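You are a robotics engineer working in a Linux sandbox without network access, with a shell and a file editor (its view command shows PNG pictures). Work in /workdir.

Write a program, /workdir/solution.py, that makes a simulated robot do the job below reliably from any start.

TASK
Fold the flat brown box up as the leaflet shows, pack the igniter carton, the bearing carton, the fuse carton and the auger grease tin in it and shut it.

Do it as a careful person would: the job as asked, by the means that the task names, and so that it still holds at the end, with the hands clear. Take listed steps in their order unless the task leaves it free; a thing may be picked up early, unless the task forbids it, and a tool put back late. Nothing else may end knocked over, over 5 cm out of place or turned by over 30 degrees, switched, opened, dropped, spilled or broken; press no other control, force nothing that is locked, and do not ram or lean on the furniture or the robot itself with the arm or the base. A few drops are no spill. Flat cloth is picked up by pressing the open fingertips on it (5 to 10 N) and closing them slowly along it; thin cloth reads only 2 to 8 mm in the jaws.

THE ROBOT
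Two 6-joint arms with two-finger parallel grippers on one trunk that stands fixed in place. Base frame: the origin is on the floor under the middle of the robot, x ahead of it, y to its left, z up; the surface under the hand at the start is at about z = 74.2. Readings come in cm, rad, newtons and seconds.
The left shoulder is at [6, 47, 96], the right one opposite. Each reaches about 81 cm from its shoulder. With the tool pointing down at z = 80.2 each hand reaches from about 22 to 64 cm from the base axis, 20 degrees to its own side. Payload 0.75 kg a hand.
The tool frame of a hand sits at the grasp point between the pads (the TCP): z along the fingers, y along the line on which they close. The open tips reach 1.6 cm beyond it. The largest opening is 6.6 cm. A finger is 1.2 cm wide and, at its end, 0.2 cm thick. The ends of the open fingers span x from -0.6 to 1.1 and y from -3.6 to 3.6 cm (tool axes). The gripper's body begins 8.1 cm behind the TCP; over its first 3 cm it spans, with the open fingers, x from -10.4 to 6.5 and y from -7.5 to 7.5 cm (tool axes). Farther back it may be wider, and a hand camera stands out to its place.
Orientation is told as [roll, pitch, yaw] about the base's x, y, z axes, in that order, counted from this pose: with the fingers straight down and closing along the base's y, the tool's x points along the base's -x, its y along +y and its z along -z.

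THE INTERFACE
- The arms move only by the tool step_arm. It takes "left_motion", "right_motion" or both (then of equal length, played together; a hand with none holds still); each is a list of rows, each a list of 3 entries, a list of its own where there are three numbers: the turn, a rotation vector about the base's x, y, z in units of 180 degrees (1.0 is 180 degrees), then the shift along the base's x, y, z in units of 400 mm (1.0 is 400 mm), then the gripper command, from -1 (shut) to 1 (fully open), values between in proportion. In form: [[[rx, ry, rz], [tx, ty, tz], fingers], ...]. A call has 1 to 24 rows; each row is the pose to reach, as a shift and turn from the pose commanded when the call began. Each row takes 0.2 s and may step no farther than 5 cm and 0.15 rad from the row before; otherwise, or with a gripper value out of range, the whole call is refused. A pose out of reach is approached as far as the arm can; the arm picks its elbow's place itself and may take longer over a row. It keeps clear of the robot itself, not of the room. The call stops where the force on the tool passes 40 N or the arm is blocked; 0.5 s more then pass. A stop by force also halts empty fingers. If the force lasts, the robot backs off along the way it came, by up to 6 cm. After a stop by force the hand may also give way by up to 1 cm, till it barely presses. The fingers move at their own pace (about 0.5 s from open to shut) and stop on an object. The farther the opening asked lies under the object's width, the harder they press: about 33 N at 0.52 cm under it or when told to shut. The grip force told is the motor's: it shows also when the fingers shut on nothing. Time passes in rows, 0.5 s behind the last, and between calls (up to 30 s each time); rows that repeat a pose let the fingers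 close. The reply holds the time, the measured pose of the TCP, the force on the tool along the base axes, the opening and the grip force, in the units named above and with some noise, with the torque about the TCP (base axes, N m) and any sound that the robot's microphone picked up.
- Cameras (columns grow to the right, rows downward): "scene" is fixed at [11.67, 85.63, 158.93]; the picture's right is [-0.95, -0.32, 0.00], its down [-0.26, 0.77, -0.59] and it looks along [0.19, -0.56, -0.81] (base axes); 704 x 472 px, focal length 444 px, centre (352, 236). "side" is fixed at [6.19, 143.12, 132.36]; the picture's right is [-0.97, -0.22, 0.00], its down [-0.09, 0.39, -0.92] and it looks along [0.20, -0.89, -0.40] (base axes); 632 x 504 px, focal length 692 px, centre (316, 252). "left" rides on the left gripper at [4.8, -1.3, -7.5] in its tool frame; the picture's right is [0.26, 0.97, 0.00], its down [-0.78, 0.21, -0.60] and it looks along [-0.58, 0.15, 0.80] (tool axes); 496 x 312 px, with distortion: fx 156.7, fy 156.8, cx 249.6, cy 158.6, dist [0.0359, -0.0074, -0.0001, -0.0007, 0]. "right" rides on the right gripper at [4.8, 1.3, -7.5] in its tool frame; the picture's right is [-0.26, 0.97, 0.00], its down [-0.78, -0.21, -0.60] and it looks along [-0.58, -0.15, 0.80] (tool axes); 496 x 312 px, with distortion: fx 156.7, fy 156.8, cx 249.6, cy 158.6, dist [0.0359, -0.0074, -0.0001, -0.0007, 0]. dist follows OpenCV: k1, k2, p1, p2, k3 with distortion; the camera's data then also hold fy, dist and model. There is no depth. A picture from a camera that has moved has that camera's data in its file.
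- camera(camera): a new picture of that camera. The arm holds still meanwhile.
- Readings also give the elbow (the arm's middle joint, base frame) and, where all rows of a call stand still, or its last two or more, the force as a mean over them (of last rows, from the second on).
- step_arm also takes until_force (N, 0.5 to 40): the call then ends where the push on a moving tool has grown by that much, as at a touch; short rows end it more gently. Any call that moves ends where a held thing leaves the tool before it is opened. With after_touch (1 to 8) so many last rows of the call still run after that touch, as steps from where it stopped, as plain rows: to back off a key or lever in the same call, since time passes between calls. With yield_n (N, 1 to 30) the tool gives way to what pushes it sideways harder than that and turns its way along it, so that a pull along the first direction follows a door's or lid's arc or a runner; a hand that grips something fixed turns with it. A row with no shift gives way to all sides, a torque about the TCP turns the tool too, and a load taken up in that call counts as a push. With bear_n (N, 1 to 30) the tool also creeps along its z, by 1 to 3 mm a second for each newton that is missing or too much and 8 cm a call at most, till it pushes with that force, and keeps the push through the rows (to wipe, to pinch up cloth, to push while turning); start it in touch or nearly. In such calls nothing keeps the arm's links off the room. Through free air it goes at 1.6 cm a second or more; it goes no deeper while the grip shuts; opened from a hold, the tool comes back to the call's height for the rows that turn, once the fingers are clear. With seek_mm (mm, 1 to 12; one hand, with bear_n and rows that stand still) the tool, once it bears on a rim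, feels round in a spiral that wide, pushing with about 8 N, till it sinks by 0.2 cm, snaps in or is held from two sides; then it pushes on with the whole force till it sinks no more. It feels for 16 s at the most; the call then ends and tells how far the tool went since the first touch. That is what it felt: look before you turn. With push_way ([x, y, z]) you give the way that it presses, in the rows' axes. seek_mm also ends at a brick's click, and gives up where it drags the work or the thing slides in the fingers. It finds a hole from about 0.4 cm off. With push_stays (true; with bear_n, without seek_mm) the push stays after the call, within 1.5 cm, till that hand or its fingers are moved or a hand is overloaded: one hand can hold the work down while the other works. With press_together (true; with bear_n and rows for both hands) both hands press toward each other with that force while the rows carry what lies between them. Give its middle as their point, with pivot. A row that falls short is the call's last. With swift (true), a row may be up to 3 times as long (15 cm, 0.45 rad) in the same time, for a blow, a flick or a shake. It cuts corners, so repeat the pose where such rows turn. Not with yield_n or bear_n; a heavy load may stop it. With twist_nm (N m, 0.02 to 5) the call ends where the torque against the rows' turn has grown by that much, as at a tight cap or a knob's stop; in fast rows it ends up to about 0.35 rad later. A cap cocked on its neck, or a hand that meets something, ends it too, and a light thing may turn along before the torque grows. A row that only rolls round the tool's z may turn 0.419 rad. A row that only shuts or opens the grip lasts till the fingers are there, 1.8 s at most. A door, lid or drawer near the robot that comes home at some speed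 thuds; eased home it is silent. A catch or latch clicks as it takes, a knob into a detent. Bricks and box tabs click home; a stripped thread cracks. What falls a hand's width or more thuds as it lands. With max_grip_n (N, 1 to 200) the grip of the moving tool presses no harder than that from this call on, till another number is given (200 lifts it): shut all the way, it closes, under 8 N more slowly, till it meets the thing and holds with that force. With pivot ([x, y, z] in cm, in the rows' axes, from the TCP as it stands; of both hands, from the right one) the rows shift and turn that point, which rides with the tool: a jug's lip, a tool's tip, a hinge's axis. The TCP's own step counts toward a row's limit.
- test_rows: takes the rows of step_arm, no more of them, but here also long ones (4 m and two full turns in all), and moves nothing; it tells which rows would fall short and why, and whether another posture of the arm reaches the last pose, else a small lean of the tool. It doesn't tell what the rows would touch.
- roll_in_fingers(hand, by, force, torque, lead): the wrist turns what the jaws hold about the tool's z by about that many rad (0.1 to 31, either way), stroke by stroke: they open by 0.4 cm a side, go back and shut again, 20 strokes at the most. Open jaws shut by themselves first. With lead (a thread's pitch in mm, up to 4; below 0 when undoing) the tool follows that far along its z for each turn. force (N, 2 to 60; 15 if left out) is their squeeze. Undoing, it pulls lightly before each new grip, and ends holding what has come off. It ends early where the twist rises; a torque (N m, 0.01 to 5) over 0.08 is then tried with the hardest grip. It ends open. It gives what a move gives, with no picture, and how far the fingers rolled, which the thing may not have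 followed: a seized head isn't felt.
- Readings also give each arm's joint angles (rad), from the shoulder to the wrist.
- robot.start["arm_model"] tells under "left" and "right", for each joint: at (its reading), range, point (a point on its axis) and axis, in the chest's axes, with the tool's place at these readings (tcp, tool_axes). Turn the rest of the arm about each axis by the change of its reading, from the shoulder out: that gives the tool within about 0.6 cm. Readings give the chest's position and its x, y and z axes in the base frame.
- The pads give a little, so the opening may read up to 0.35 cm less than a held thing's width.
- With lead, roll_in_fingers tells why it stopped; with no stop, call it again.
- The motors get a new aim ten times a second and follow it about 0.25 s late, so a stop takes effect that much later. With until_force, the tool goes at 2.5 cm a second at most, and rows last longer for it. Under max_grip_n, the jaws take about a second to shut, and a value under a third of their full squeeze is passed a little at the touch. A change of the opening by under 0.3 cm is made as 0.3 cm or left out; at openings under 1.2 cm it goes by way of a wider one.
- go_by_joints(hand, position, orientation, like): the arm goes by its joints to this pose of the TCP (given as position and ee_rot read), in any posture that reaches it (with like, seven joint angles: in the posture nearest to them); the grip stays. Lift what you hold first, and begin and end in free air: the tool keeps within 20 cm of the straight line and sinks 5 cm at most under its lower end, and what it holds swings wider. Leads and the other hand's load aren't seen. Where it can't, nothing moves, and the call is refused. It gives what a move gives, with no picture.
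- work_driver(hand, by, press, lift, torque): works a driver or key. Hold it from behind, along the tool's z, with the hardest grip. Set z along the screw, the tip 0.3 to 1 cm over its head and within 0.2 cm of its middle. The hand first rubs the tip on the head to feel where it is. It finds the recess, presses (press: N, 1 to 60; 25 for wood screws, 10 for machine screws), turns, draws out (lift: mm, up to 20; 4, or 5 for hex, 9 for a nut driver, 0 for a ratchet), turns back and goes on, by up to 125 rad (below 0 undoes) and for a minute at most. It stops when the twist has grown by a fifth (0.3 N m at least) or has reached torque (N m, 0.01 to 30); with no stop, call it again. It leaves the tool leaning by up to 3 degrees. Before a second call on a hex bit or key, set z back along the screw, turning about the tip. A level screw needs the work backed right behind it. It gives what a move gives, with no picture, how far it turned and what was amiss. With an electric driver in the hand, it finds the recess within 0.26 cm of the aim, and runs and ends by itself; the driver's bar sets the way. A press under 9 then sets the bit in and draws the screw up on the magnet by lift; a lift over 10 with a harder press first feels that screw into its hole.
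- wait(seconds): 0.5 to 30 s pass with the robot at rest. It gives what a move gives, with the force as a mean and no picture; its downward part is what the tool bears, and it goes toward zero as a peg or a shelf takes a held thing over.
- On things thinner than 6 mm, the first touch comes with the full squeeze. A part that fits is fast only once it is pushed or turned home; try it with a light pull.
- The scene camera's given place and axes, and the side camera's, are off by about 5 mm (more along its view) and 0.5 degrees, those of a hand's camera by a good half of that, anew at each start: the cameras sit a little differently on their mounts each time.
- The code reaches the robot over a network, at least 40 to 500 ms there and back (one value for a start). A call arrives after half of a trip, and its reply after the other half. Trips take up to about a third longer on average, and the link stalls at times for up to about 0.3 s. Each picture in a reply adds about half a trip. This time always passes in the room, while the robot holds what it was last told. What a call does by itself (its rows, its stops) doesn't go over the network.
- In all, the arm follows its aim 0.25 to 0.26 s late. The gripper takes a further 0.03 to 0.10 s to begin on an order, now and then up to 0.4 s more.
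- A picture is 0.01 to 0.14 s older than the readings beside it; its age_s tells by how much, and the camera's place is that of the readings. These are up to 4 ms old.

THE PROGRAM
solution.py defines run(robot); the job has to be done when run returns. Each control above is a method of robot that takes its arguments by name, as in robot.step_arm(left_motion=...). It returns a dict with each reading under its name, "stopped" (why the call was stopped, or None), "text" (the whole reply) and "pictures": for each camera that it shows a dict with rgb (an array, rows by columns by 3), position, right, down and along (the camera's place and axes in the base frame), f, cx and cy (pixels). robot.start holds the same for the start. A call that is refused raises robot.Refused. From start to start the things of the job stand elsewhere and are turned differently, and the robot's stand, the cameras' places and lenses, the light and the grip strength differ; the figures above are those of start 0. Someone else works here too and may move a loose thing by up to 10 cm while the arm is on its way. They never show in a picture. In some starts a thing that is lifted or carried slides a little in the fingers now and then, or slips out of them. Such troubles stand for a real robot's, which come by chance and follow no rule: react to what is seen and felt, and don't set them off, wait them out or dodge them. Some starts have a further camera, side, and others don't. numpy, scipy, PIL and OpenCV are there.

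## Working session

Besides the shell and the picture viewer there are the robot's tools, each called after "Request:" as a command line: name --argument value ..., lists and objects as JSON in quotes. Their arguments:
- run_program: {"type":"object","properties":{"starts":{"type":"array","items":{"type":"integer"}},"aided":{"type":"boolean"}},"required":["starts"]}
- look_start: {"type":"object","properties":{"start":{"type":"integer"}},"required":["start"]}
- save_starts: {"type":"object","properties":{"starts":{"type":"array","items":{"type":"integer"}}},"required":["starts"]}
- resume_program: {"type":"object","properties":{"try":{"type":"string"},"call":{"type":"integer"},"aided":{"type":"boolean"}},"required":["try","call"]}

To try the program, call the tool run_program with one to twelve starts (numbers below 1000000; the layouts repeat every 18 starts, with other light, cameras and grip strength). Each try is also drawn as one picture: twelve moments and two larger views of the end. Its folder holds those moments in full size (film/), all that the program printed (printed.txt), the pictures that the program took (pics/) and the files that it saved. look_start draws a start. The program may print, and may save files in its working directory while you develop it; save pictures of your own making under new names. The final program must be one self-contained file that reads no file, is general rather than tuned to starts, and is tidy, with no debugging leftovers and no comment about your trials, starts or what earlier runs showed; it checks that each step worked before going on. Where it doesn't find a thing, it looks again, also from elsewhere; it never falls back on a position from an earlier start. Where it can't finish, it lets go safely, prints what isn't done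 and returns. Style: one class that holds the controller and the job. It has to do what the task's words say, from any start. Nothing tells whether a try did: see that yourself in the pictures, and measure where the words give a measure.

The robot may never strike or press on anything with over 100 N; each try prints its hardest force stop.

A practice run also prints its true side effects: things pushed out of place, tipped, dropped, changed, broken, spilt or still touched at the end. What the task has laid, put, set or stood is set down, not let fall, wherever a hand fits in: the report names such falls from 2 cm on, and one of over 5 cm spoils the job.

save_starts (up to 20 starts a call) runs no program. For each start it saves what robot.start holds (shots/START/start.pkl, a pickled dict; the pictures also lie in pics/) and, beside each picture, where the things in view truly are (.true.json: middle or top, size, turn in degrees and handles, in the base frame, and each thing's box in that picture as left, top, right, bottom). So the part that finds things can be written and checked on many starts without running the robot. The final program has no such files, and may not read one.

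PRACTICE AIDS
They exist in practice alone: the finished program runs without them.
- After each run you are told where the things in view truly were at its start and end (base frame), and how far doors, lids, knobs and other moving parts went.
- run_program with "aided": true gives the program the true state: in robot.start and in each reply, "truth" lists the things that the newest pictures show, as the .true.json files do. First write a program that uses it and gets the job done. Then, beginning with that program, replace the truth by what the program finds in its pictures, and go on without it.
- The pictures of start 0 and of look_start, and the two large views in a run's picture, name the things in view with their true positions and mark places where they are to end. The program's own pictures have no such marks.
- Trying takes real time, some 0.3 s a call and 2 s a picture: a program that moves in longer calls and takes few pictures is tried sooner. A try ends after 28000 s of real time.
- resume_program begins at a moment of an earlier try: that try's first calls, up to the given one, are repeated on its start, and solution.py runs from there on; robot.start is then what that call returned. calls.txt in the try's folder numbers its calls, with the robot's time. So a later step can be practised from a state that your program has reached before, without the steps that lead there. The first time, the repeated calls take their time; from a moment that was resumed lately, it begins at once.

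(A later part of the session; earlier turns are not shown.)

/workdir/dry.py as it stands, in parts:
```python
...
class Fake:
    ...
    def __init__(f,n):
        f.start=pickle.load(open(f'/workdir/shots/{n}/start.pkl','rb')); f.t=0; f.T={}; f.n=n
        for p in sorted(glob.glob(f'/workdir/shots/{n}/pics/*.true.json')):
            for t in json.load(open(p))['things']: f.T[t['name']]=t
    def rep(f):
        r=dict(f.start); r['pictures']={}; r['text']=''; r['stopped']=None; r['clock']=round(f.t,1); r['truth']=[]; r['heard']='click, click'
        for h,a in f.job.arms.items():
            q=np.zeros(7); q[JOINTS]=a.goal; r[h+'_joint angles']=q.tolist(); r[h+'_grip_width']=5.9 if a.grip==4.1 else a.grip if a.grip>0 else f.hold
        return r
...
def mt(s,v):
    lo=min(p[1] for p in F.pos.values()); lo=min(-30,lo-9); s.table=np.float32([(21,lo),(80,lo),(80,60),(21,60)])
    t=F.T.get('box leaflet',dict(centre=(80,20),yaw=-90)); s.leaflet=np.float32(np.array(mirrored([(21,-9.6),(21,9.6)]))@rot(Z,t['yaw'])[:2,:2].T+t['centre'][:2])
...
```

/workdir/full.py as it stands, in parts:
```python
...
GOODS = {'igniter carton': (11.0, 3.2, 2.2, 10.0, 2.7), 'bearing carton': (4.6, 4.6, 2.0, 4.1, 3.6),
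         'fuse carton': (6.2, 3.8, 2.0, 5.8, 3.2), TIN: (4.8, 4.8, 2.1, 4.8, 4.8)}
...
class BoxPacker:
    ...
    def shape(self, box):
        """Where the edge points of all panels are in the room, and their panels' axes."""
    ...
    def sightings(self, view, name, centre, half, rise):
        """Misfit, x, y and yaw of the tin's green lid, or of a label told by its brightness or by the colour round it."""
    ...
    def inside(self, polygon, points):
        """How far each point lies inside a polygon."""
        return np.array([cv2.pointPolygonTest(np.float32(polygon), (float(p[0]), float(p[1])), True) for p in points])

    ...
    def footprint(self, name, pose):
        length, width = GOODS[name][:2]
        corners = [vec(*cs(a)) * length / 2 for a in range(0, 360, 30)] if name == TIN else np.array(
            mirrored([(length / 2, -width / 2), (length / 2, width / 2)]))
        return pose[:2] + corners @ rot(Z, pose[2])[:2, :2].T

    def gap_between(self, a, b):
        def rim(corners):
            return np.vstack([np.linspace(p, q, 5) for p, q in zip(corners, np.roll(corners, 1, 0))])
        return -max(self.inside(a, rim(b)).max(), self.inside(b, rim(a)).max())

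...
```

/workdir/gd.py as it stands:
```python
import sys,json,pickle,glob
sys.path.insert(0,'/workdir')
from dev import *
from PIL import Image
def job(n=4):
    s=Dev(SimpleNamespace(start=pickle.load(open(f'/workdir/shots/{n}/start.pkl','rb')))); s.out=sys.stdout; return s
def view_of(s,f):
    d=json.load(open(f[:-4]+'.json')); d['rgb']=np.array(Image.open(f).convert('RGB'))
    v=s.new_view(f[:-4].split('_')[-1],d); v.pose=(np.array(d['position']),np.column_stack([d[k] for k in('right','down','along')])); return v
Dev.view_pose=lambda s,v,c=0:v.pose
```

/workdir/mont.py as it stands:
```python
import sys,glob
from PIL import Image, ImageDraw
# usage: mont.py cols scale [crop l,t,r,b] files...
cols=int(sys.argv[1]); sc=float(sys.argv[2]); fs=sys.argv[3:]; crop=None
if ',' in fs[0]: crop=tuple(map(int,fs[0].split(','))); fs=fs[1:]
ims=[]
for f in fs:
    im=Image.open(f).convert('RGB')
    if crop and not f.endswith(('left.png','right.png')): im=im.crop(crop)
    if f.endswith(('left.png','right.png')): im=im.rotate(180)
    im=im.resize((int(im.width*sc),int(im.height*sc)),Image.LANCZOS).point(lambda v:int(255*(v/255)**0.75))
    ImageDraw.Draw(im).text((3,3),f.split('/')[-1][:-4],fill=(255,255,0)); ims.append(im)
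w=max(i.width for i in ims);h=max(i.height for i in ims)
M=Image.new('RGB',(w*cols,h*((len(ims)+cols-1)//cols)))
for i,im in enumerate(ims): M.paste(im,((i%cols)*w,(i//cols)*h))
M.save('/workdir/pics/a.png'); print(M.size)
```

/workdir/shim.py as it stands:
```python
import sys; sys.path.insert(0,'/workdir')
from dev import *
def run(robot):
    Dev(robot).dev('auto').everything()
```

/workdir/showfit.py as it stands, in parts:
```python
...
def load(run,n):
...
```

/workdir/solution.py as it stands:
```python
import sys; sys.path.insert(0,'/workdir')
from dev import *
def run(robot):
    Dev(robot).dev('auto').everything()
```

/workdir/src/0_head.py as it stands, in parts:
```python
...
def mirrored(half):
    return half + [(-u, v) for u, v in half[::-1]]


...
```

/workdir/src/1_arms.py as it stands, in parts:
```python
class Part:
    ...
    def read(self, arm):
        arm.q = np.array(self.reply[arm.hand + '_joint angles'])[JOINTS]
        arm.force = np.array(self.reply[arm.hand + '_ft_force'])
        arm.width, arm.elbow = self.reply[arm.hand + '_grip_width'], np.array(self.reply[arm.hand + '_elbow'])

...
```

View /workdir/pics/a.png

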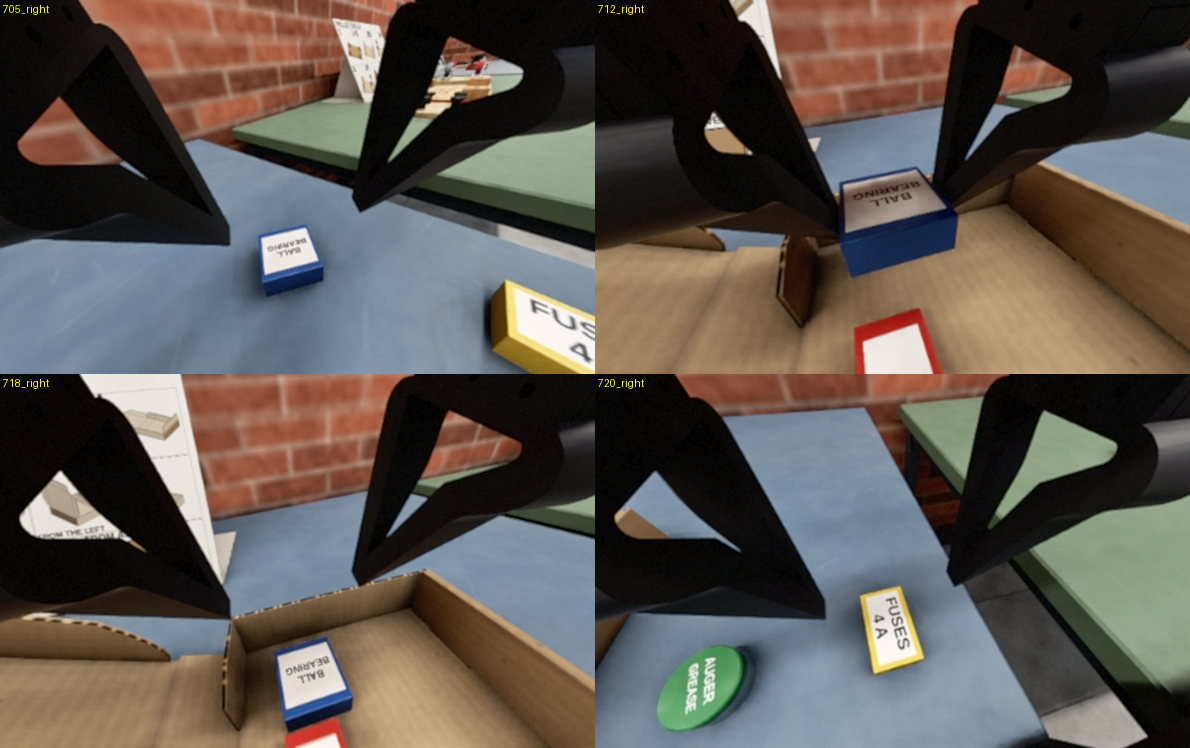

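```bash
cd /workdir && ls runs/076_start29/pics | grep png | awk -F_ '$1>=684 && $1<=704' | tr '\n' ' '; python3 mont.py 2 1.1 runs/076_start29/pics/{687,689,699,703}_right.png; python3 - <<'E'
from gd import *
s=job()
for k in (687,689,699,703,705):
    v=view_of(s,f'runs/076_start29/pics/{k}_right.png'); print(k,np.round(min(s.sightings(v,'bearing carton',(42,-12),38,0),default=0),1))
E
```

```text
687_right.png 689_right.png 698_scene.png 699_right.png 700_left.png 701_side.png 703_right.png (1090, 686)
687 0
689 [  0.1  46.8 -23.8  49.1]
699 0
703 [  0.1  44.1 -31.8  54.2]
705 [  0.1  43.5 -30.9  54. ]
```

View /workdir/pics/a.png

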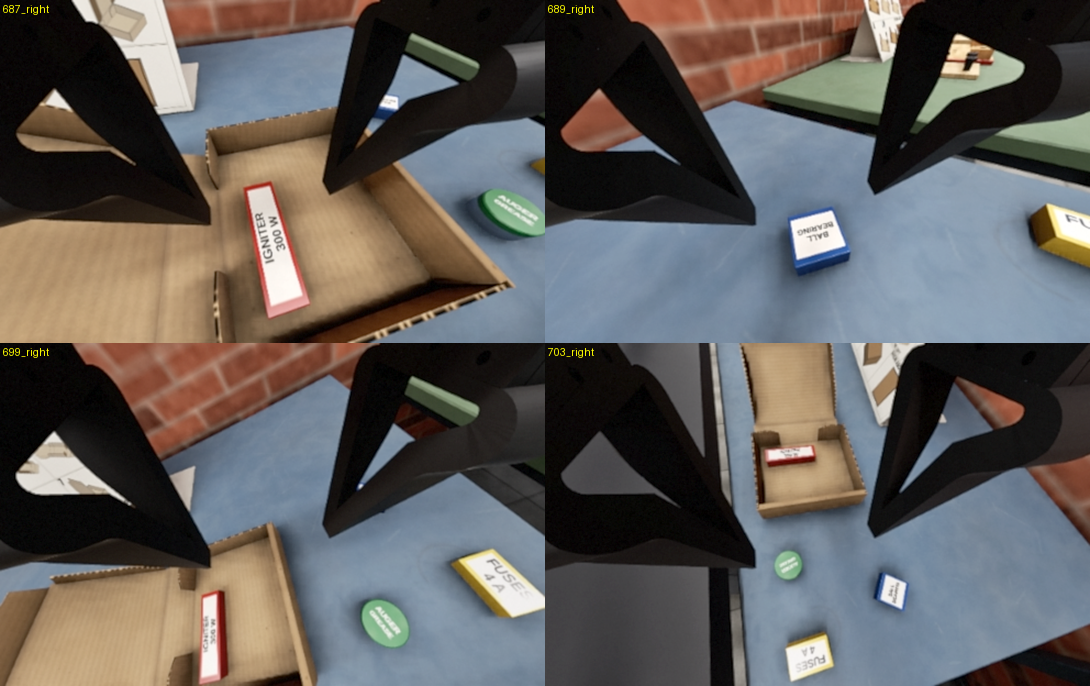

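```bash
cd /workdir && cat > t.py <<'E'
import pickle,glob,sys
from dev import *
for d in sorted(glob.glob('runs/07[1346]*')):
    o=[];last=None
    for f in sorted(glob.glob(d+'/state_*.pkl'),key=lambda f:int(f.split('_')[-1][:-4])):
        S=pickle.load(open(f,'rb')); t=S['seen'].get('box leaflet')
        if t and (t['centre'],t['yaw'])!=last: o.append((S['done'][-1],t['centre'][:2],t['yaw'],t.get('tilt'))); last=(t['centre'],t['yaw'])
    if len(o)>1: print(d,o,S['stations'])
E
python3 t.py
```

```text
runs/071_start14 [('prepare', [60.8, 16.9], -92.0, 0), ('near_side', [60.9, 16.9], -92.0, 0), ('front_ears', [61.0, 17.0], -92.0, 0)] {'far': array([32.25,  7.3 ,  0.  ]), 'near': array([40.2,  5. ,  6. ])}
runs/071_start3 [('prepare', [62.9, 17.9], -101.0, 0), ('front_ears', [63.1, 17.9], -101.0, 0)] {'far': array([31.25,  7.3 ,  0.  ]), 'near': array([39.7,  5. ,  0. ])}
runs/073_start8 [('prepare', [64.6, 27.3], -103.0, 0), ('shut', [64.8, 27.2], -103.0, 0)] {'far': array([32.25,  7.3 ,  0.  ]), 'near': array([39.7,  5. ,  0. ])}
runs/076_start21 [('prepare', [62.9, 17.9], -101.0, 0), ('front_ears', [63.1, 17.9], -101.0, 0)] {'far': array([31.25,  7.3 ,  0.  ]), 'near': array([39.7,  5. ,  0. ])}
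runs/076_start26 [('prepare', [64.6, 27.3], -103.0, 0), ('shut', [64.8, 27.3], -103.0, 0)] {'far': array([31.75,  7.3 ,  0.  ]), 'near': array([39.95,  5.  ,  2.  ])}
```

```bash
cd /workdir && cat > t.py <<'E'
import pickle,glob,sys,json
from dev import *
seen={}
for d in sorted(glob.glob('runs/07[1346]*')):
    n=int(d.split('start')[-1])%18
    f=glob.glob(d+'/state_12.pkl')
    if f: seen[n]=pickle.load(open(f[0],'rb'))
for n,S in sorted(seen.items()):
    T=S['seen']; t=S['table']; b=T['box']; l=T.get('box leaflet')
    print(n,'box',*np.round(b['centre'][:2]).astype(int),int(b['yaw']),'| leaf',*(np.round(l['centre'][:2]).astype(int) if l else ()),l and int(l['yaw']),'| table x>%.0f y>%.0f x<%.0f'%(t[:,0].min(),t[:,1].min(),t[:,0].max()),'|',*['(%.0f,%.0f)'%tuple(T[g]['centre'][:2]) for g in GOODS if g in T],'| sh',S['arms']['right'].points[1].round(0))
E
python3 t.py
```

```text
0 box 31 33 -3 | leaf 67 29 -101 | table x>18 y>-30 x<88 | (25,-4) (34,-17) (46,7) (48,-9) | sh [  6. -47.  96.]
1 box 43 12 9 | leaf None | table x>24 y>-56 x<93 | (40,-28) (60,-23) (44,-19) (37,-41) | sh [  6. -47.  96.]
2 box 34 28 4 | leaf 60 43 -87 | table x>20 y>-36 x<84 | (38,-15) (25,-11) (26,1) (44,3) | sh [  6. -47.  96.]
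3 box 34 25 -19 | leaf 63 18 -101 | table x>19 y>-35 x<82 | (34,-7) (23,-6) (35,-20) (44,-5) | sh [  6. -47.  96.]
4 box 36 9 3 | leaf None | table x>23 y>-51 x<92 | (40,-17) (51,-25) (37,-29) (53,-12) | sh [  6. -47.  96.]
5 box 48 28 20 | leaf None | table x>23 y>-35 x<92 | (39,-0) (52,-13) (28,-7) (51,-2) | sh [  6. -47.  96.]
6 box 39 18 -11 | leaf None | table x>18 y>-40 x<88 | (29,-9) (54,-9) (47,-17) (45,-8) | sh [  6. -47.  96.]
7 box 31 24 9 | leaf 62 31 -88 | table x>19 y>-35 x<82 | (31,-3) (33,-21) (42,-2) (39,-10) | sh [  6. -47.  96.]
8 box 28 28 4 | leaf 65 27 -103 | table x>19 y>-36 x<82 | (30,-0) (24,-10) (40,-20) (44,0) | sh [  6. -47.  96.]
9 box 28 15 23 | leaf 61 19 -87 | table x>18 y>-51 x<82 | (35,-37) (22,-26) (44,-10) (25,-14) | sh [  6. -47.  96.]
10 box 38 10 0 | leaf 66 20 -85 | table x>18 y>-50 x<88 | (33,-21) (33,-36) (45,-30) (57,-8) | sh [  6. -47.  96.]
11 box 34 12 9 | leaf 69 26 -97 | table x>18 y>-45 x<88 | (41,-11) (47,-24) (57,-8) (33,-19) | sh [  6. -47.  96.]
12 box 40 10 23 | leaf None | table x>22 y>-55 x<92 | (37,-23) (53,-25) (48,-16) (49,-39) | sh [  6. -47.  96.]
13 box 45 22 -12 | leaf None | table x>18 y>-40 x<88 | (28,-8) (38,-12) (40,-22) (48,-3) | sh [  6. -47.  96.]
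14 box 34 19 -8 | leaf 61 17 -92 | table x>20 y>-46 x<83 | (28,-12) (47,-19) (32,-29) (42,-9) | sh [  6. -47.  96.]
15 box 30 16 -20 | leaf 62 32 -96 | table x>20 y>-46 x<82 | (30,-30) (48,-15) (33,-21) (26,-9) | sh [  6. -47.  96.]
16 box 32 15 -1 | leaf None | table x>18 y>-50 x<83 | (33,-19) (44,-25) (50,-15) (34,-31) | sh [  6. -47.  96.]
17 box 39 25 11 | leaf None | table x>19 y>-41 x<98 | (45,-4) (25,-22) (36,-13) (53,-13) | sh [  6. -47.  96.]
```

```bash
cd /workdir && python3 - <<'E'
s=open('dry.py').read()
s=s.replace("""        f.start=pickle.load(open(f'/workdir/shots/{n}/start.pkl','rb')); f.t=0; f.T={}; f.n=n
""","""        f.lo=None
        if n[0]=='r': return f.random(int(n[1:]))
        f.start=pickle.load(open(f'/workdir/shots/{n}/start.pkl','rb')); f.t=0; f.T={}; f.n=n
""")
s=s.replace("""    def rep(f):
""","""    def random(f,k):
        g=np.random.default_rng(k); U=g.uniform; f.start=pickle.load(open(f'/workdir/shots/{k%18}/start.pkl','rb')); f.t=0
        s=BoxPacker(f); x,y,yaw=U(27,49),U(8,35),U(-25,25); pts=s.shape(np.r_[x,y,yaw,np.zeros(len(STATE)-3)])[0][:,:2]
        f.lo=y-U(60,66); f.x0=U(18,24) if x>35 else U(18,20.5); f.T={'flat brown box':dict(centre=(x,y),yaw=yaw)}
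        while True:
            t=dict(centre=(max(60,x+U(26,38)),y+U(-10,17)),yaw=U(-104,-78)); leaf=np.array(mirrored([(21,-9.6),(21,9.6)]))@rot(Z,t['yaw'])[:2,:2].T+t['centre']
            if s.inside(leaf,pts[::3]).max()<-1 or U()<.02: break
        f.T['box leaflet']=t; P={}
        for name in GOODS:
            while True:
                p=vec(U(21.5,60),y-U(19,53),U(-180,180)); c=s.footprint(name,p)
                if np.hypot(*p[:2])<64.5 and c[:,0].min()>f.x0+.5 and s.inside(c,pts[::2]).max()<-2 and s.inside(cv2.convexHull(np.float32(pts))[:,0],c).max()<0 and s.inside(leaf,c).max()<-2 and all(s.gap_between(c,s.footprint(o,q))>2 for o,q in P.items()): break
            P[name]=p; f.T[name]=dict(centre=p[:2],yaw=p[2])
        print('   box',vec(x,y,yaw).round(),'leaf',vec(*t['centre'],t['yaw']).round(),'lo',round(f.lo),*[p.round() for p in P.values()])
    def rep(f):
""",1)
s=s.replace("lo=min(-30,lo-9); s.table=np.float32([(21,lo),(80,lo),(80,60),(21,60)])","lo=F.lo or min(-30,lo-9); x0=getattr(F,'x0',21); s.table=np.float32([(x0,lo),(80,lo),(80,60),(x0,60)])")
open('dry.py','w').write(s)
E
cp shim.py solution.py; export OMP_NUM_THREADS=1 OPENBLAS_NUM_THREADS=1; time ( (python3 dry.py $(seq -f r%g 0 39) > /tmp/d0.txt 2>&1 &  python3 dry.py $(seq -f r%g 40 79) > /tmp/d1.txt 2>&1; wait) ); cat /tmp/d0.txt /tmp/d1.txt | grep -c "== shut";  cat /tmp/d0.txt /tmp/d1.txt | awk '/START/{s=$0;getline;b=$0} /BACK|FAILED|TROUBLE/{print s,b; print "     ",substr($0,1,170)}'
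```

```text
75
START r12    box [ 33.  34. -16.] leaf [  61.   42. -101.] lo -28 [  56.  -15. -179.] [ 42.  11. -87.] [ 38.  -1. -11.] [  57.    6. -112.]
      TROUBLE 142 the right hand cannot reach [32.6  1.  77.7] ['step:1129', 'bs:65', 'break_side:1069', 'move:279'] 
START r12    box [ 33.  34. -16.] leaf [  61.   42. -101.] lo -28 [  56.  -15. -179.] [ 42.  11. -87.] [ 38.  -1. -11.] [  57.    6. -112.]
      FAILED RuntimeError('strict') ['near_side:1517', 'fold_side:1131', 'attempt:1497', 'recover:80']
START r25    box [ 31.   8. -14.] leaf [ 66.   2. -90.] lo -54 [ 44. -38. -80.] [  37.  -24. -130.] [ 23. -32.  94.] [ 33. -17.  18.]
      TROUBLE 316 there is no way to put the fuse carton in ['<lambda>:953', 'put_in:949', 'transfer:846'] 
START r25    box [ 31.   8. -14.] leaf [ 66.   2. -90.] lo -54 [ 44. -38. -80.] [  37.  -24. -130.] [ 23. -32.  94.] [ 33. -17.  18.]
      FAILED RuntimeError('strict') ['pack:953', 'attempt:1497', 'recover:80']
START r28    box [46. 32. 13.] leaf [ 76.  46. -79.] lo -28 [ 42. -14. -61.] [  53.  -15. -154.] [  59.    1. -116.] [  27.    1. -100.]
      BACK OFF Trouble('the fuse carton cannot be set aside') ['clear_the_table', 'transfer', 'plan_parking']
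START r41    box [ 48.  29. -19.] leaf [ 81.  40. -99.] lo -36 [ 57.  -2. 121.] [60.  7. 24.] [ 35. -14. 137.] [ 34.  -1. -90.]
      BACK OFF Trouble('the igniter carton cannot be set aside') ['clear_the_table', 'transfer', 'plan_parking']
START r52    box [41. 24.  1.] leaf [  78.   24. -104.] lo -37 [ 31. -28. 143.] [59.  2. -4.] [  37.  -22. -154.] [  51.  -14. -113.]
      BACK OFF Trouble('the bearing carton cannot be set aside') ['clear_the_table', 'transfer', 'plan_parking']
real	3m53.019s
user	7m40.152s
sys	0m1.377s
```

```bash
cd /workdir && grep -A12 "START r12" /tmp/d0.txt | cut -c1-220; sed -n 1066,1070p full.py; cat /tmp/d0.txt /tmp/d1.txt | grep -o "[lr]leaf -[0-9.]* [a-z_]*\|[lr]stand -[0-9.]* [a-z_]*\|hands [01]\.[0-9] [a-z_]*" | awk '{k=$1" "$3; n[k]++; if(!(k in m)||$2<m[k])m[k]=$2} END{for(k in n)print k,n[k],m[k]}'
```

```text
START r12
   box [ 33.  34. -16.] leaf [  61.   42. -101.] lo -28 [  56.  -15. -179.] [ 42.  11. -87.] [ 38.  -1. -11.] [  57.    6. -112.]
== prepare calls 4 pics 8 clock 16 l j2<29 j3>49 j5>56 j4<16 j6<86 r j2<16 j3>84 j5>45 j4<20 j6<69
  > ignit [  56.  -15. -179.] -> [ 27. -23.   0.] right (180, 22, 0)
  > fuse  [ 38.  -1. -11.] -> [ 37. -23.  90.] right (0, 12, 0)
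  > auger [  57.    6. -112.] -> [28. -4. 55.] left (60, 32, 0)
  > beari [ 42.  11. -87.] -> [ 52. -23.   0.] right (180, 40, -12)
== clear_the_table calls 52 pics 18 clock 106 r j2<59 j3>58 j5>23 j4<54 j6<152 l j2<57 j3>60 j5>18 j4<39 j6<57
== far_side calls 115 pics 56 clock 237 l j2<47 j3>71 j5>20 j4<90 j6<172 r j2<59 j3>51 j5>16 j4<82 j6<146 hands 2.8 sweep_side
TROUBLE 142 the right hand cannot reach [32.6  1.  77.7] ['step:1129', 'bs:65', 'break_side:1069', 'move:279'] 
FAILED RuntimeError('strict') ['near_side:1517', 'fold_side:1131', 'attempt:1497', 'recover:80']

START r13
        let_go('left', 24)
        leans['left'] = [0], [-12]
        self.move(**pinch(['left'], 22, OPEN))
        self.move(**pinch(['right'], 42), swing=0.05)
        let_go('right', 42)
lleaf lift_front 3 -0.8
lleaf bend_ear 1 -0.0
lstand bend_ear 2 -0.1
lleaf carry 6 -2.0
rstand bend_ear 2 -0.1
hands transfer 1 1.8
```

```bash
cd /workdir && ls && wc -l src/*.py full.py && cat build.py && cat ed.py && cat shim.py
```

```text
L.sh
__pycache__
build.py
cal0.py
cal1.py
cal2.py
chk.py
core.py
ctl.py
dev.py
dry.py
e1.py
ed.py
ev.pkl
ev.py
exp.py
fits.pkl
full.py
gd.py
geo.py
goods.py
gs.py
gt.pkl
gt.py
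gt2.pkl
gt2.py
job.py
lib.py
mont.py
old
old_full.py
pics
plot.py
runs
safe_1.py
safe_2.py
shim.py
shots
showfit.py
sight.py
solution.py
src
src_071
start0
summ.py
sysid.py
t.py
t1.py
t2.py
t3.py
t4.py
t5.py
t6.py
t7.py
t8.py
t9.py
tx.py
vis0.py
wb.py
wb2.py
   107 src/0_head.py
   268 src/1_arms.py
   316 src/2_sight.py
   276 src/3_goods.py
   164 src/4_sides.py
   168 src/5_front.py
   187 src/6_lid.py
    55 src/9_tail.py
  1545 full.py
  3086 total
import glob,re
parts=[open(f).read() for f in sorted(glob.glob('/workdir/src/*.py'))]
s=parts[0].replace('class Part:','class BoxPacker:').rstrip()+'\n'
for p in parts[1:]: s+='\n'+p.split('class Part:\n',1)[1].rstrip()+'\n'
s+='\n\ndef run(robot):\n    BoxPacker(robot).run()\n'
open('/workdir/full.py','w').write(s)
"""ed.py: rep(file, old, new) helper"""
import glob
def rep(key,old,new):
    f=glob.glob(f'/workdir/src/{key}*.py')[0]; s=open(f).read()
    assert s.count(old)==1,(s.count(old),old)
    open(f,'w').write(s.replace(old,new))
def fn(key,name,new):
    """replace a whole method"""
    import re
    f=glob.glob(f'/workdir/src/{key}*.py')[0]; s=open(f).read()
    m=re.search(r'^    def %s\(.*?(?=^    def |^    # ---|^    @|\Z)'%name,s,re.S|re.M); assert m,name
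    tail='\n' if m.end()<len(s) else ''
    open(f,'w').write(s[:m.start()]+(new.strip('\n')+'\n'+tail if new.strip() else '')+s[m.end():])
import sys; sys.path.insert(0,'/workdir')
from dev import *
def run(robot):
    Dev(robot).dev('auto').everything()
```

```bash
cd /workdir && cat src/0_head.py src/1_arms.py
```

```text
import re
from contextlib import suppress
from types import SimpleNamespace

import cv2
import numpy as np
from scipy.linalg import block_diag

HANDS = ('left', 'right')
X, Y, Z = np.eye(3)
JOINTS = [0, 1, 3, 4, 5, 6]
STIFFNESS = np.array([180., 280, 280, 60, 110, 20])
OPEN = 6.6
TABLE = 74.2
CARD = 0.3
TABLE_TONE = np.array([-0.14, 0, 0.13])
GOODS_GRIP = 9
FIRM = 10.5
TIN = 'auger grease tin'
# Length, width and height of each thing to pack, and the length and width of its label or lid.
GOODS = {'igniter carton': (11.0, 3.2, 2.2, 10.0, 2.7), 'bearing carton': (4.6, 4.6, 2.0, 4.1, 3.6),
         'fuse carton': (6.2, 3.8, 2.0, 5.8, 3.2), TIN: (4.8, 4.8, 2.1, 4.8, 4.8)}
# Where the box stands to be packed and shut, and where each thing goes in it.
PACKING_PLACE = np.array([34., -5, -3])
SLOTS = {'igniter carton': (-2.7, 4.6, 0), 'bearing carton': (5.9, 3.7, 0), 'fuse carton': (-3.5, -3, 0), TIN: (4, -3, 0)}


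def vec(*a):
    return np.array(a, float)


def unit(v):
    return np.asarray(v, float) / np.linalg.norm(v)


def turn(rotvec):
    return cv2.Rodrigues(np.asarray(rotvec, float))[0]


def rotvec(R):
    return cv2.Rodrigues(R)[0].ravel()


def rot(axis, degrees):
    return turn(unit(axis) * np.radians(degrees))


def cs(degrees):
    return np.cos(np.radians(degrees)), np.sin(np.radians(degrees))


def tool(yaw, lean_y=0, lean_x=0):
    """Fingers down and turned by yaw, then swung to point toward +y, then toward +x."""
    return rot(Y, -lean_x) @ rot(X, lean_y) @ rot(Z, yaw) @ np.diag([-1., 1, -1])


def changed(way, **values):
    return SimpleNamespace(**{**vars(way), **values})


def mirrored(half):
    return half + [(-u, v) for u, v in half[::-1]]


def blank():
    """The blank's panels: name, parent, a point on the crease, the way out from it, and the outline."""
    panels = [('floor', None, (0, 0), (0, 0), mirrored([(10.15, -9.15), (10.15, 9.15)])),
              ('front', 'floor', (0, -9.15), (0, -1), mirrored([(10.3, -14.05), (10.3, -9.15)])),
              ('rim', 'front', (0, -14.05), (0, -1), mirrored([(9.85, -14.73), (9.85, -14.05)])),
              ('inner', 'rim', (0, -14.73), (0, -1), mirrored([(3.8, -19.3), (4.05, -19.6), (7.25, -19.6), (7.5, -19.3), (9.53, -19.3), (9.85, -14.73)])),
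              ('back', 'floor', (0, 9.15), (0, 1), mirrored([(10.3, 9.15), (10.3, 14.09)])),
              ('lid', 'back', (0, 14.09), (0, 1), mirrored([(9.67, 14.09), (9.67, 31.4)])),
              ('flap', 'lid', (0, 31.4), (0, 1), mirrored([(9.1, 31.4), (8.1, 35.4)]))]
    for m, end in ((1, 'far '), (-1, 'near ')):
        for name, parent, crease, way, outline in (
                ('side', 'floor', (10.15, 0), (1, 0), [(10.15, -8.8), (15.08, -8.8), (15.08, 8.8), (10.15, 8.8)]),
                ('front ear', end + 'side', (0, -8.8), (0, -1), [(10.45, -8.8), (10.45, -14.7), (13.85, -14.7), (14.87, -12.85), (14.87, -8.8)]),
                ('back ear', end + 'side', (0, 8.8), (0, 1), [(10.45, 8.8), (14.87, 8.8), (14.87, 12.7), (13.85, 14.53), (10.45, 14.53)]),
                ('wing', 'lid', (9.67, 0), (1, 0), [(9.67, 14.6), (11, 15.2), (12.5, 16.9), (13.8, 19.3), (13.8, 29.1), (9.67, 30.7)])):
            panels.append((end + name, parent, np.multiply(crease, (m, 1)), np.multiply(way, (m, 1)), np.multiply(outline, (m, 1))[::m]))
    return panels


PANELS = blank()
STATE = ['x', 'y', 'yaw'] + [panel[0] for panel in PANELS[1:]]


class Trouble(Exception):
    """A step cannot be done."""


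class Part:
    def __init__(self, robot):
        self.robot = robot
        self.reply = robot.start
        self.arms = {hand: self.new_arm(hand) for hand in HANDS}
        self.carrying, self.clicks = None, 0
        self.cameras = {}
        for name, picture in robot.start['pictures'].items():
            self.cameras[name] = self.new_camera(name, picture)
        self.error_doubt = np.diag(np.concatenate([camera.doubt for camera in self.cameras.values()]) ** 2)
        self.errors = np.zeros(len(self.error_doubt))
        outlines = [self.outline(np.array(panel[4], float)) for panel in PANELS]
        self.owner = np.concatenate([[i] * len(points) for i, points in enumerate(outlines)])
        self.plain = np.vstack(outlines)
        self.box, self.doubt, self.last_seen = np.zeros((3, len(STATE)))
        self.goods, self.table_edge, self.overbend = {}, 23, 147
class Part:
    # ---------------------------------------------------------------- arm model
    def new_arm(self, hand):
        model = self.robot.start['arm_model'][hand]
        chest = np.array(self.robot.start['chest position'])
        u, _, vt = np.linalg.svd(np.array(model['tool_axes']).T)
        arm = SimpleNamespace(
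            hand=hand, zero=np.array(model['at'])[JOINTS], limits=np.array(model['range'])[JOINTS],
            points=np.array(model['point'])[JOINTS] + chest, axes=np.array([unit(model['axis'][j]) for j in JOINTS]),
            tcp=np.array(model['tcp']) + chest, tool=u @ vt, offset=np.zeros(6), shift=np.zeros(3),
            slack=np.zeros(6), bias=np.zeros(6), push=np.zeros(3), touch=np.zeros(3), grip=OPEN,
            doubt=np.diag(np.r_[[.5] * 3, [.02] * 3, np.radians([.15, .5, .4, .2, .2, .2])] ** 2))
        self.read(arm)
        p, R = self.forward(arm, arm.q)[:2]
        arm.aim, arm.goal = (p + Z, R), arm.q
        return arm

    def read(self, arm):
        arm.q = np.array(self.reply[arm.hand + '_joint angles'])[JOINTS]
        arm.force = np.array(self.reply[arm.hand + '_ft_force'])
        arm.width, arm.elbow = self.reply[arm.hand + '_grip_width'], np.array(self.reply[arm.hand + '_elbow'])

    def forward(self, arm, q):
        """Tool position, tool axes and Jacobian at these joint angles."""
        R, t, axes, points = np.eye(3), np.zeros(3), [], []
        for axis, point, angle in zip(arm.axes, arm.points, q - arm.zero):
            axes.append(R @ axis)
            points.append(R @ point + t)
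            Q = turn(axis * angle)
            t, R = t + R @ (point - Q @ point), R @ Q
        p = R @ arm.tcp + t
        return p, R @ arm.tool, np.vstack([np.cross(axes, p - np.array(points)).T, np.array(axes).T])

    def inverse(self, arm, p, R, q):
        """Joint angles near q for a tool pose, and what is left of the error in cm."""
        weight = vec(1, 1, 1, 20, 20, 20)
        for _ in range(80):
            P, Q, J = self.forward(arm, q)
            error = weight * np.r_[p - P, rotvec(R @ Q.T)]
            if np.abs(error).max() < 2e-3:
                break
            J = J * weight[:, None]
            step = np.linalg.solve(J.T @ J + 0.05 * np.eye(6), J.T @ error)
            q = q + step * min(1, 0.3 / np.abs(step).max())
        return q, np.abs(error).max()

    def true_pose(self, arm, q=None):
        p, R, _ = self.forward(arm, (arm.q if q is None else q) + arm.offset)
        return p + arm.shift, R

    def joints_for(self, arm, p, R, near=None):
        """Motor angles that put the real tool at a pose, or None where that is out of reach."""
        if near is None:
            wrist = p - 20 * R[:, 2] - arm.points[1]
            seed = vec(np.arctan2(wrist[1], wrist[0]) * np.sign(arm.axes[0, 2]), 0.5, 1.2, 0, 1.4, 0)
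            twist = self.forward(arm, seed)[1].T @ R
            seed[5] = np.arctan2(twist[1, 0], twist[0, 0]) * np.sign(arm.axes[5] @ arm.tool[:, 2])
        else:
            seed = near + arm.offset
        q, error = self.inverse(arm, p - arm.shift, R, seed)
        q = q - arm.offset
        if near is None:
            q[5] = (q[5] + np.pi) % (2 * np.pi) - np.pi
        inside = np.all((q > arm.limits[:, 0] + 0.03) & (q < arm.limits[:, 1] - 0.03))
        return q if inside and error < 0.05 and q[2] > 0.3 and q[4] > 0.12 else None

    def lag(self, arm, q):
        """How far the motors' aim has to lead the joints, for gravity and friction."""
        p, R, _ = self.forward(arm, q)
        out = [np.hypot(*(p - back * R[:, 2] - arm.points[1])[:2]) for back in (20, 11)]
        load = 2.75 * np.sin(q[1] + 0.197) + 0.043 * out[0] + 0.093 * out[1]
        friction = vec(.15, .13 * load, .48, .18, .22, .17)
        return arm.bias + np.radians(vec(0, -.15 * load, -.3, 0, .1, 0) + arm.slack * friction)

    def learn(self, arm, moved):
        """Kalman update of the commanded pose and the joints' sag from a stop in free air."""
        aimed = self.inverse(arm, *arm.aim, arm.q)[0]
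        _, R, J = self.forward(arm, aimed)
        J[3:] = R.T @ J[3:]
        H = np.hstack([-np.linalg.inv(J), np.eye(6)])
        noise = np.radians([.1, .25, .25, .2, .2, .2]) * np.where(moved, 1, [2, 6, 3, 2, 2, 2])
        P = arm.doubt + np.diag(np.r_[[.02] * 3, [.0005] * 3, np.radians([.05, .15, .15, .1, .1, .1])] ** 2)
        gain = P @ H.T @ np.linalg.inv(H @ P @ H.T + np.diag(noise ** 2))
        change = gain @ (aimed - arm.q - self.lag(arm, arm.q))
        arm.doubt = (np.eye(12) - gain @ H) @ P
        arm.aim = (arm.aim[0] + change[:3], arm.aim[1] @ turn(change[3:6]))
        arm.bias = arm.bias + change[6:]

    # ---------------------------------------------------------------- moving
    def waypoint(self, point, R, grip=None, push=(0, 0, 0), touch=1.6 * Z):
        """The hand's point touch, by default that between its fingertips, at a point in the box's frame."""
        R = self.axes @ R
        return SimpleNamespace(p=self.origin + self.axes @ vec(*point) - R @ touch, R=R, touch=touch, grip=grip,
                               push=self.axes @ vec(*push), q=None)

    def spot(self, point, R, side=None, width=0., grip=None, push=(0, 0, 0)):
        """A waypoint for the lowest corner of a fingertip; side names the finger by the way in which it lies."""
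        y = 0 if side is None else np.sign(R[:, 1] @ side) * width / 2
        return self.waypoint(point, R, grip, push, vec(-0.6 * np.clip(R[2, 0] * 10, -1, 1), y, 1.6))

    def grasp(self, point, along, across, grip=None, push=(0, 0, 0)):
        """A waypoint by the way that the fingers point and the way that they close."""
        z = unit(along)
        y = unit(across - z * (across @ z))
        return self.waypoint(point, np.column_stack([np.cross(y, z), y, z]), grip, push)

    def here(self, hand, shift=(0, 0, 0), grip=None):
        """A waypoint at the hand's present goal, shifted along the base axes, with no push."""
        arm = self.arms[hand]
        p, R = self.true_pose(arm, arm.goal)
        return SimpleNamespace(p=p + shift, R=R, touch=arm.touch, grip=grip, push=np.zeros(3), q=None)

    def swung(self, arm, start, end, share):
        """Joint angles on the way from start to end, lifted where the fingertips or their load would dip."""
        points = np.array([(0, -3.3, 1.6), (0, 3.3, 1.6)]) if self.carrying is None else self.carrying
        q = start + share * (end - start)
        poses = [self.true_pose(arm, joints) for joints in (start, end, q)]
        *ends, now = (np.min(p[2] + points @ R[2]) for p, R in poses)
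        lifted = self.joints_for(arm, poses[2][0] + (min(ends) - now) * Z, poses[2][1], q) if now < min(ends) - 0.1 else None
        return q if lifted is None else lifted

    def plan(self, ways, step, swing):
        """Joint angles, grip, push and contact point of each hand for each row."""
        rows = {h: [] for h in ways}
        state = {h: (self.arms[h].goal, self.arms[h].grip, self.arms[h].push, self.arms[h].touch) for h in ways}
        for i in range(max(map(len, ways.values()))):
            ends = {h: way[min(i, len(way) - 1)] for h, way in ways.items()}
            starts = {h: self.true_pose(self.arms[h], state[h][0]) for h in ways}
            count = 1
            for h, end in ends.items():
                angle = np.linalg.norm(rotvec(end.R @ starts[h][1].T))
                if end.q is not None:
                    angle = max(angle, np.abs(end.q - state[h][0]).max())
                count = max(count, int(max(np.linalg.norm(end.p - starts[h][0]) / step, angle / swing)) + 1)
            for h, end in ends.items():
                (q0, grip, push, touch), (p, R) = state[h], starts[h]
                q, w = q0, rotvec(end.R @ R.T)
                for f in np.arange(1, count + 1) / count:
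                    if end.q is not None:
                        q = self.swung(self.arms[h], q0, end.q, f)
                    else:
                        Q = turn(w * f) @ R
                        tip = (1 - f) * (p + R @ end.touch) + f * (end.p + end.R @ end.touch)
                        q = self.joints_for(self.arms[h], tip - Q @ end.touch, Q, q)
                    if q is None:
                        raise Trouble(f'the {h} hand cannot reach {end.p.round(1)}')
                    rows[h].append((q, grip if end.grip is None else end.grip, push + f * (end.push - push), end.touch))
                state[h] = rows[h][-1]
        return rows

    def wind_up(self, arm):
        """How far each joint yields under the arm's push."""
        _, R, J = self.forward(arm, arm.goal + arm.offset)
        return J.T @ np.r_[arm.push, np.cross(R @ arm.touch, arm.push)] / 100 / STIFFNESS

    def motor_angles(self, arm):
        """Where the motors have to aim for the arm to stand at its goal and exert its push."""
        return arm.goal + self.lag(arm, arm.goal) + self.wind_up(arm)

    def aim_for(self, arm, q, grip, push, touch):
        """The next row. Friction is made up for along a joint's motion, or along a firm push where it hardly moves."""
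        step = q - arm.goal
        arm.goal, arm.grip, arm.push, arm.touch = q, grip, push, touch
        arm.slack = np.clip(arm.slack + step / 0.002, -1, 1)
        if np.linalg.norm(push) > FIRM:
            arm.slack = np.where(np.abs(step) < 0.012, np.clip(self.wind_up(arm) / 0.005, -1, 1), arm.slack)
        return self.forward(arm, self.motor_angles(arm))[:2] + (grip,)

    def move(self, left=None, right=None, step=3., swing=0.12, dwell=1, free=(), **options):
        """Play waypoints on one or both hands. Hands named in free end in free air."""
        ways = {h: w if isinstance(w, list) else [w] for h, w in zip(HANDS, (left, right)) if w is not None}
        plan = self.plan(ways, step, swing)
        arms = [self.arms[h] for h in ways]
        before = [arm.q for arm in arms]
        aims = [[self.aim_for(arm, *row) for row in plan[arm.hand] + plan[arm.hand][-1:] * dwell] for arm in arms]
        self.play([dict(zip(ways, row)) for row in zip(*aims)], options)
        for arm, q in zip(arms, before):
            if arm.hand in free:
                self.learn(arm, (np.abs(arm.slack) > 0.99) & ((arm.q - q) * arm.slack > 0.004))
                arm.goal = arm.q

    def play(self, aims, options):
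        """Send aims to the motors. Card that merely shifts between the jaws doesn't end the motion."""
        while aims:
            rows, last = [], {h: self.arms[h].aim for h in aims[0]}
            for i, row in enumerate(aims):
                gaps = {h: (row[h][0] - p, rotvec(row[h][1] @ R.T)) for h, (p, R, *_) in last.items()}
                count = 1 + int(max(max(np.linalg.norm(d) / 4.9, np.linalg.norm(w) / 0.147) for d, w in gaps.values()))
                rows += [(i + int(f == 1), {h: (last[h][0] + f * d, turn(f * w) @ last[h][1], row[h][2])
                                            for h, (d, w) in gaps.items()}) for f in np.arange(1, count + 1) / count]
                last = row
            rows = rows[:24]
            motions = {}
            for h in last:
                p0, R0 = self.arms[h].aim
                motions[h + '_motion'] = [[(rotvec(R @ R0.T) / np.pi).tolist(), ((p - p0) / 40).tolist(),
                                           float(np.clip(grip / 3.3 - 1, -1, 1))] for p, R, grip in (r[h] for _, r in rows)]
            text = self.call('step_arm', **motions, **options)['text']
            slipped = re.search(r'stopped in row (\d+).*held thing left', text)
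            short = [float(cm) + 15 * float(rad) for cm, rad in re.findall(r'short by ([\d.]+) cm and ([\d.]+) rad', text)]
            if self.reply['stopped']:
                for arm in self.arms.values():
                    arm.aim = self.forward(arm, arm.q)[:2]
                    arm.doubt[:6, :6] += np.diag([.05] * 3 + [.0001] * 3)
                if not slipped or self.carrying is not None:
                    for arm in self.arms.values():
                        arm.goal, arm.push = arm.q, np.zeros(3)
                    raise Trouble(self.reply['stopped'])
                idle = {h: (*self.forward(arm, self.motor_angles(arm))[:2], arm.grip) for h, arm in self.arms.items()}
                aims = [{**idle, **row} for row in aims[max(0, rows[int(slipped[1]) - 1][0] - 1):]]
                continue
            for h, (p, R, _) in rows[-1][1].items():
                self.arms[h].aim = (p, R)
                self.arms[h].doubt[:6, :6] += bool(short) * np.diag([1.] * 3 + [.001] * 3)
            if max(short, default=0) > 1.5 + max(np.linalg.norm(self.arms[h].push) for h in last) / 10:
                for h in last:
                    self.arms[h].goal, self.arms[h].push = self.arms[h].q, np.zeros(3)
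                raise Trouble('a hand fell short of its aim')
            aims = aims[rows[-1][0]:]

    def call(self, name, **arguments):
        self.reply = getattr(self.robot, name)(**arguments)
        self.clicks += str(self.reply.get('heard')).count('click')
        if 'left_joint angles' in self.reply:
            for arm in self.arms.values():
                self.read(arm)
        return self.reply

    def raised(self, way, rise, grip=None):
        return changed(way, p=way.p + rise * Z, push=np.zeros(3), grip=grip, q=None)

    def travel(self, left=None, right=None, height=9., **options):
        """Rise till the fingertips are height over the table, swing over and sink to the waypoints."""
        ways = {}
        for hand, way in zip(HANDS, (left, right)):
            if way is not None:
                now, level = self.here(hand), TABLE + height + 1.6
                over = self.raised(way, max(0, level - way.p[2]), way.grip)
                over.q = self.joints_for(self.arms[hand], over.p, over.R)
                if over.q is None:
                    raise Trouble(f'the {hand} hand cannot reach {over.p.round(1)}')
                ways[hand] = [self.raised(now, max(0, level - now.p[2])), over, way]
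        self.move(**ways, step=4, swing=0.14, free=list(ways), **options)

    def approach(self, ways, gaps=(4, 1.5, 0.6), height=9., **options):
        """Come to just over the waypoints that ways() gives, in stages that each correct the aim, with a look on the way."""
        for _ in range(4):
            before = ways()
            self.travel(**{h: self.raised(w, gaps[0], w.grip) for h, w in before.items()}, height=height, **options)
            self.look(glance=True)
            if all(np.linalg.norm(w.p - before[h].p) < 1.2 for h, w in ways().items()):
                break
        for gap in gaps[1:]:
            self.move(**{h: self.raised(w, gap) for h, w in ways().items()}, free=list(before))

    def tip(self, hand):
        """Where a hand's point of contact is, in the box's frame."""
        p, R = self.true_pose(self.arms[hand])
        return self.axes.T @ (p + R @ self.arms[hand].touch - self.origin)

    def anchored(self, hand, way):
        """A waypoint's posture and push, at the place where the hand has come to rest."""
        return changed(way, p=self.origin + self.axes @ self.tip(hand) - way.R @ way.touch - 0.03 * Z)

    def bear(self, **ways):
        """Set fingertips down softly, then push as the waypoints say from where they came to rest."""
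        self.move(**{h: changed(w, push=6 * unit(w.push)) for h, w in ways.items()})
        self.move(**{h: self.anchored(h, w) for h, w in ways.items()})
```

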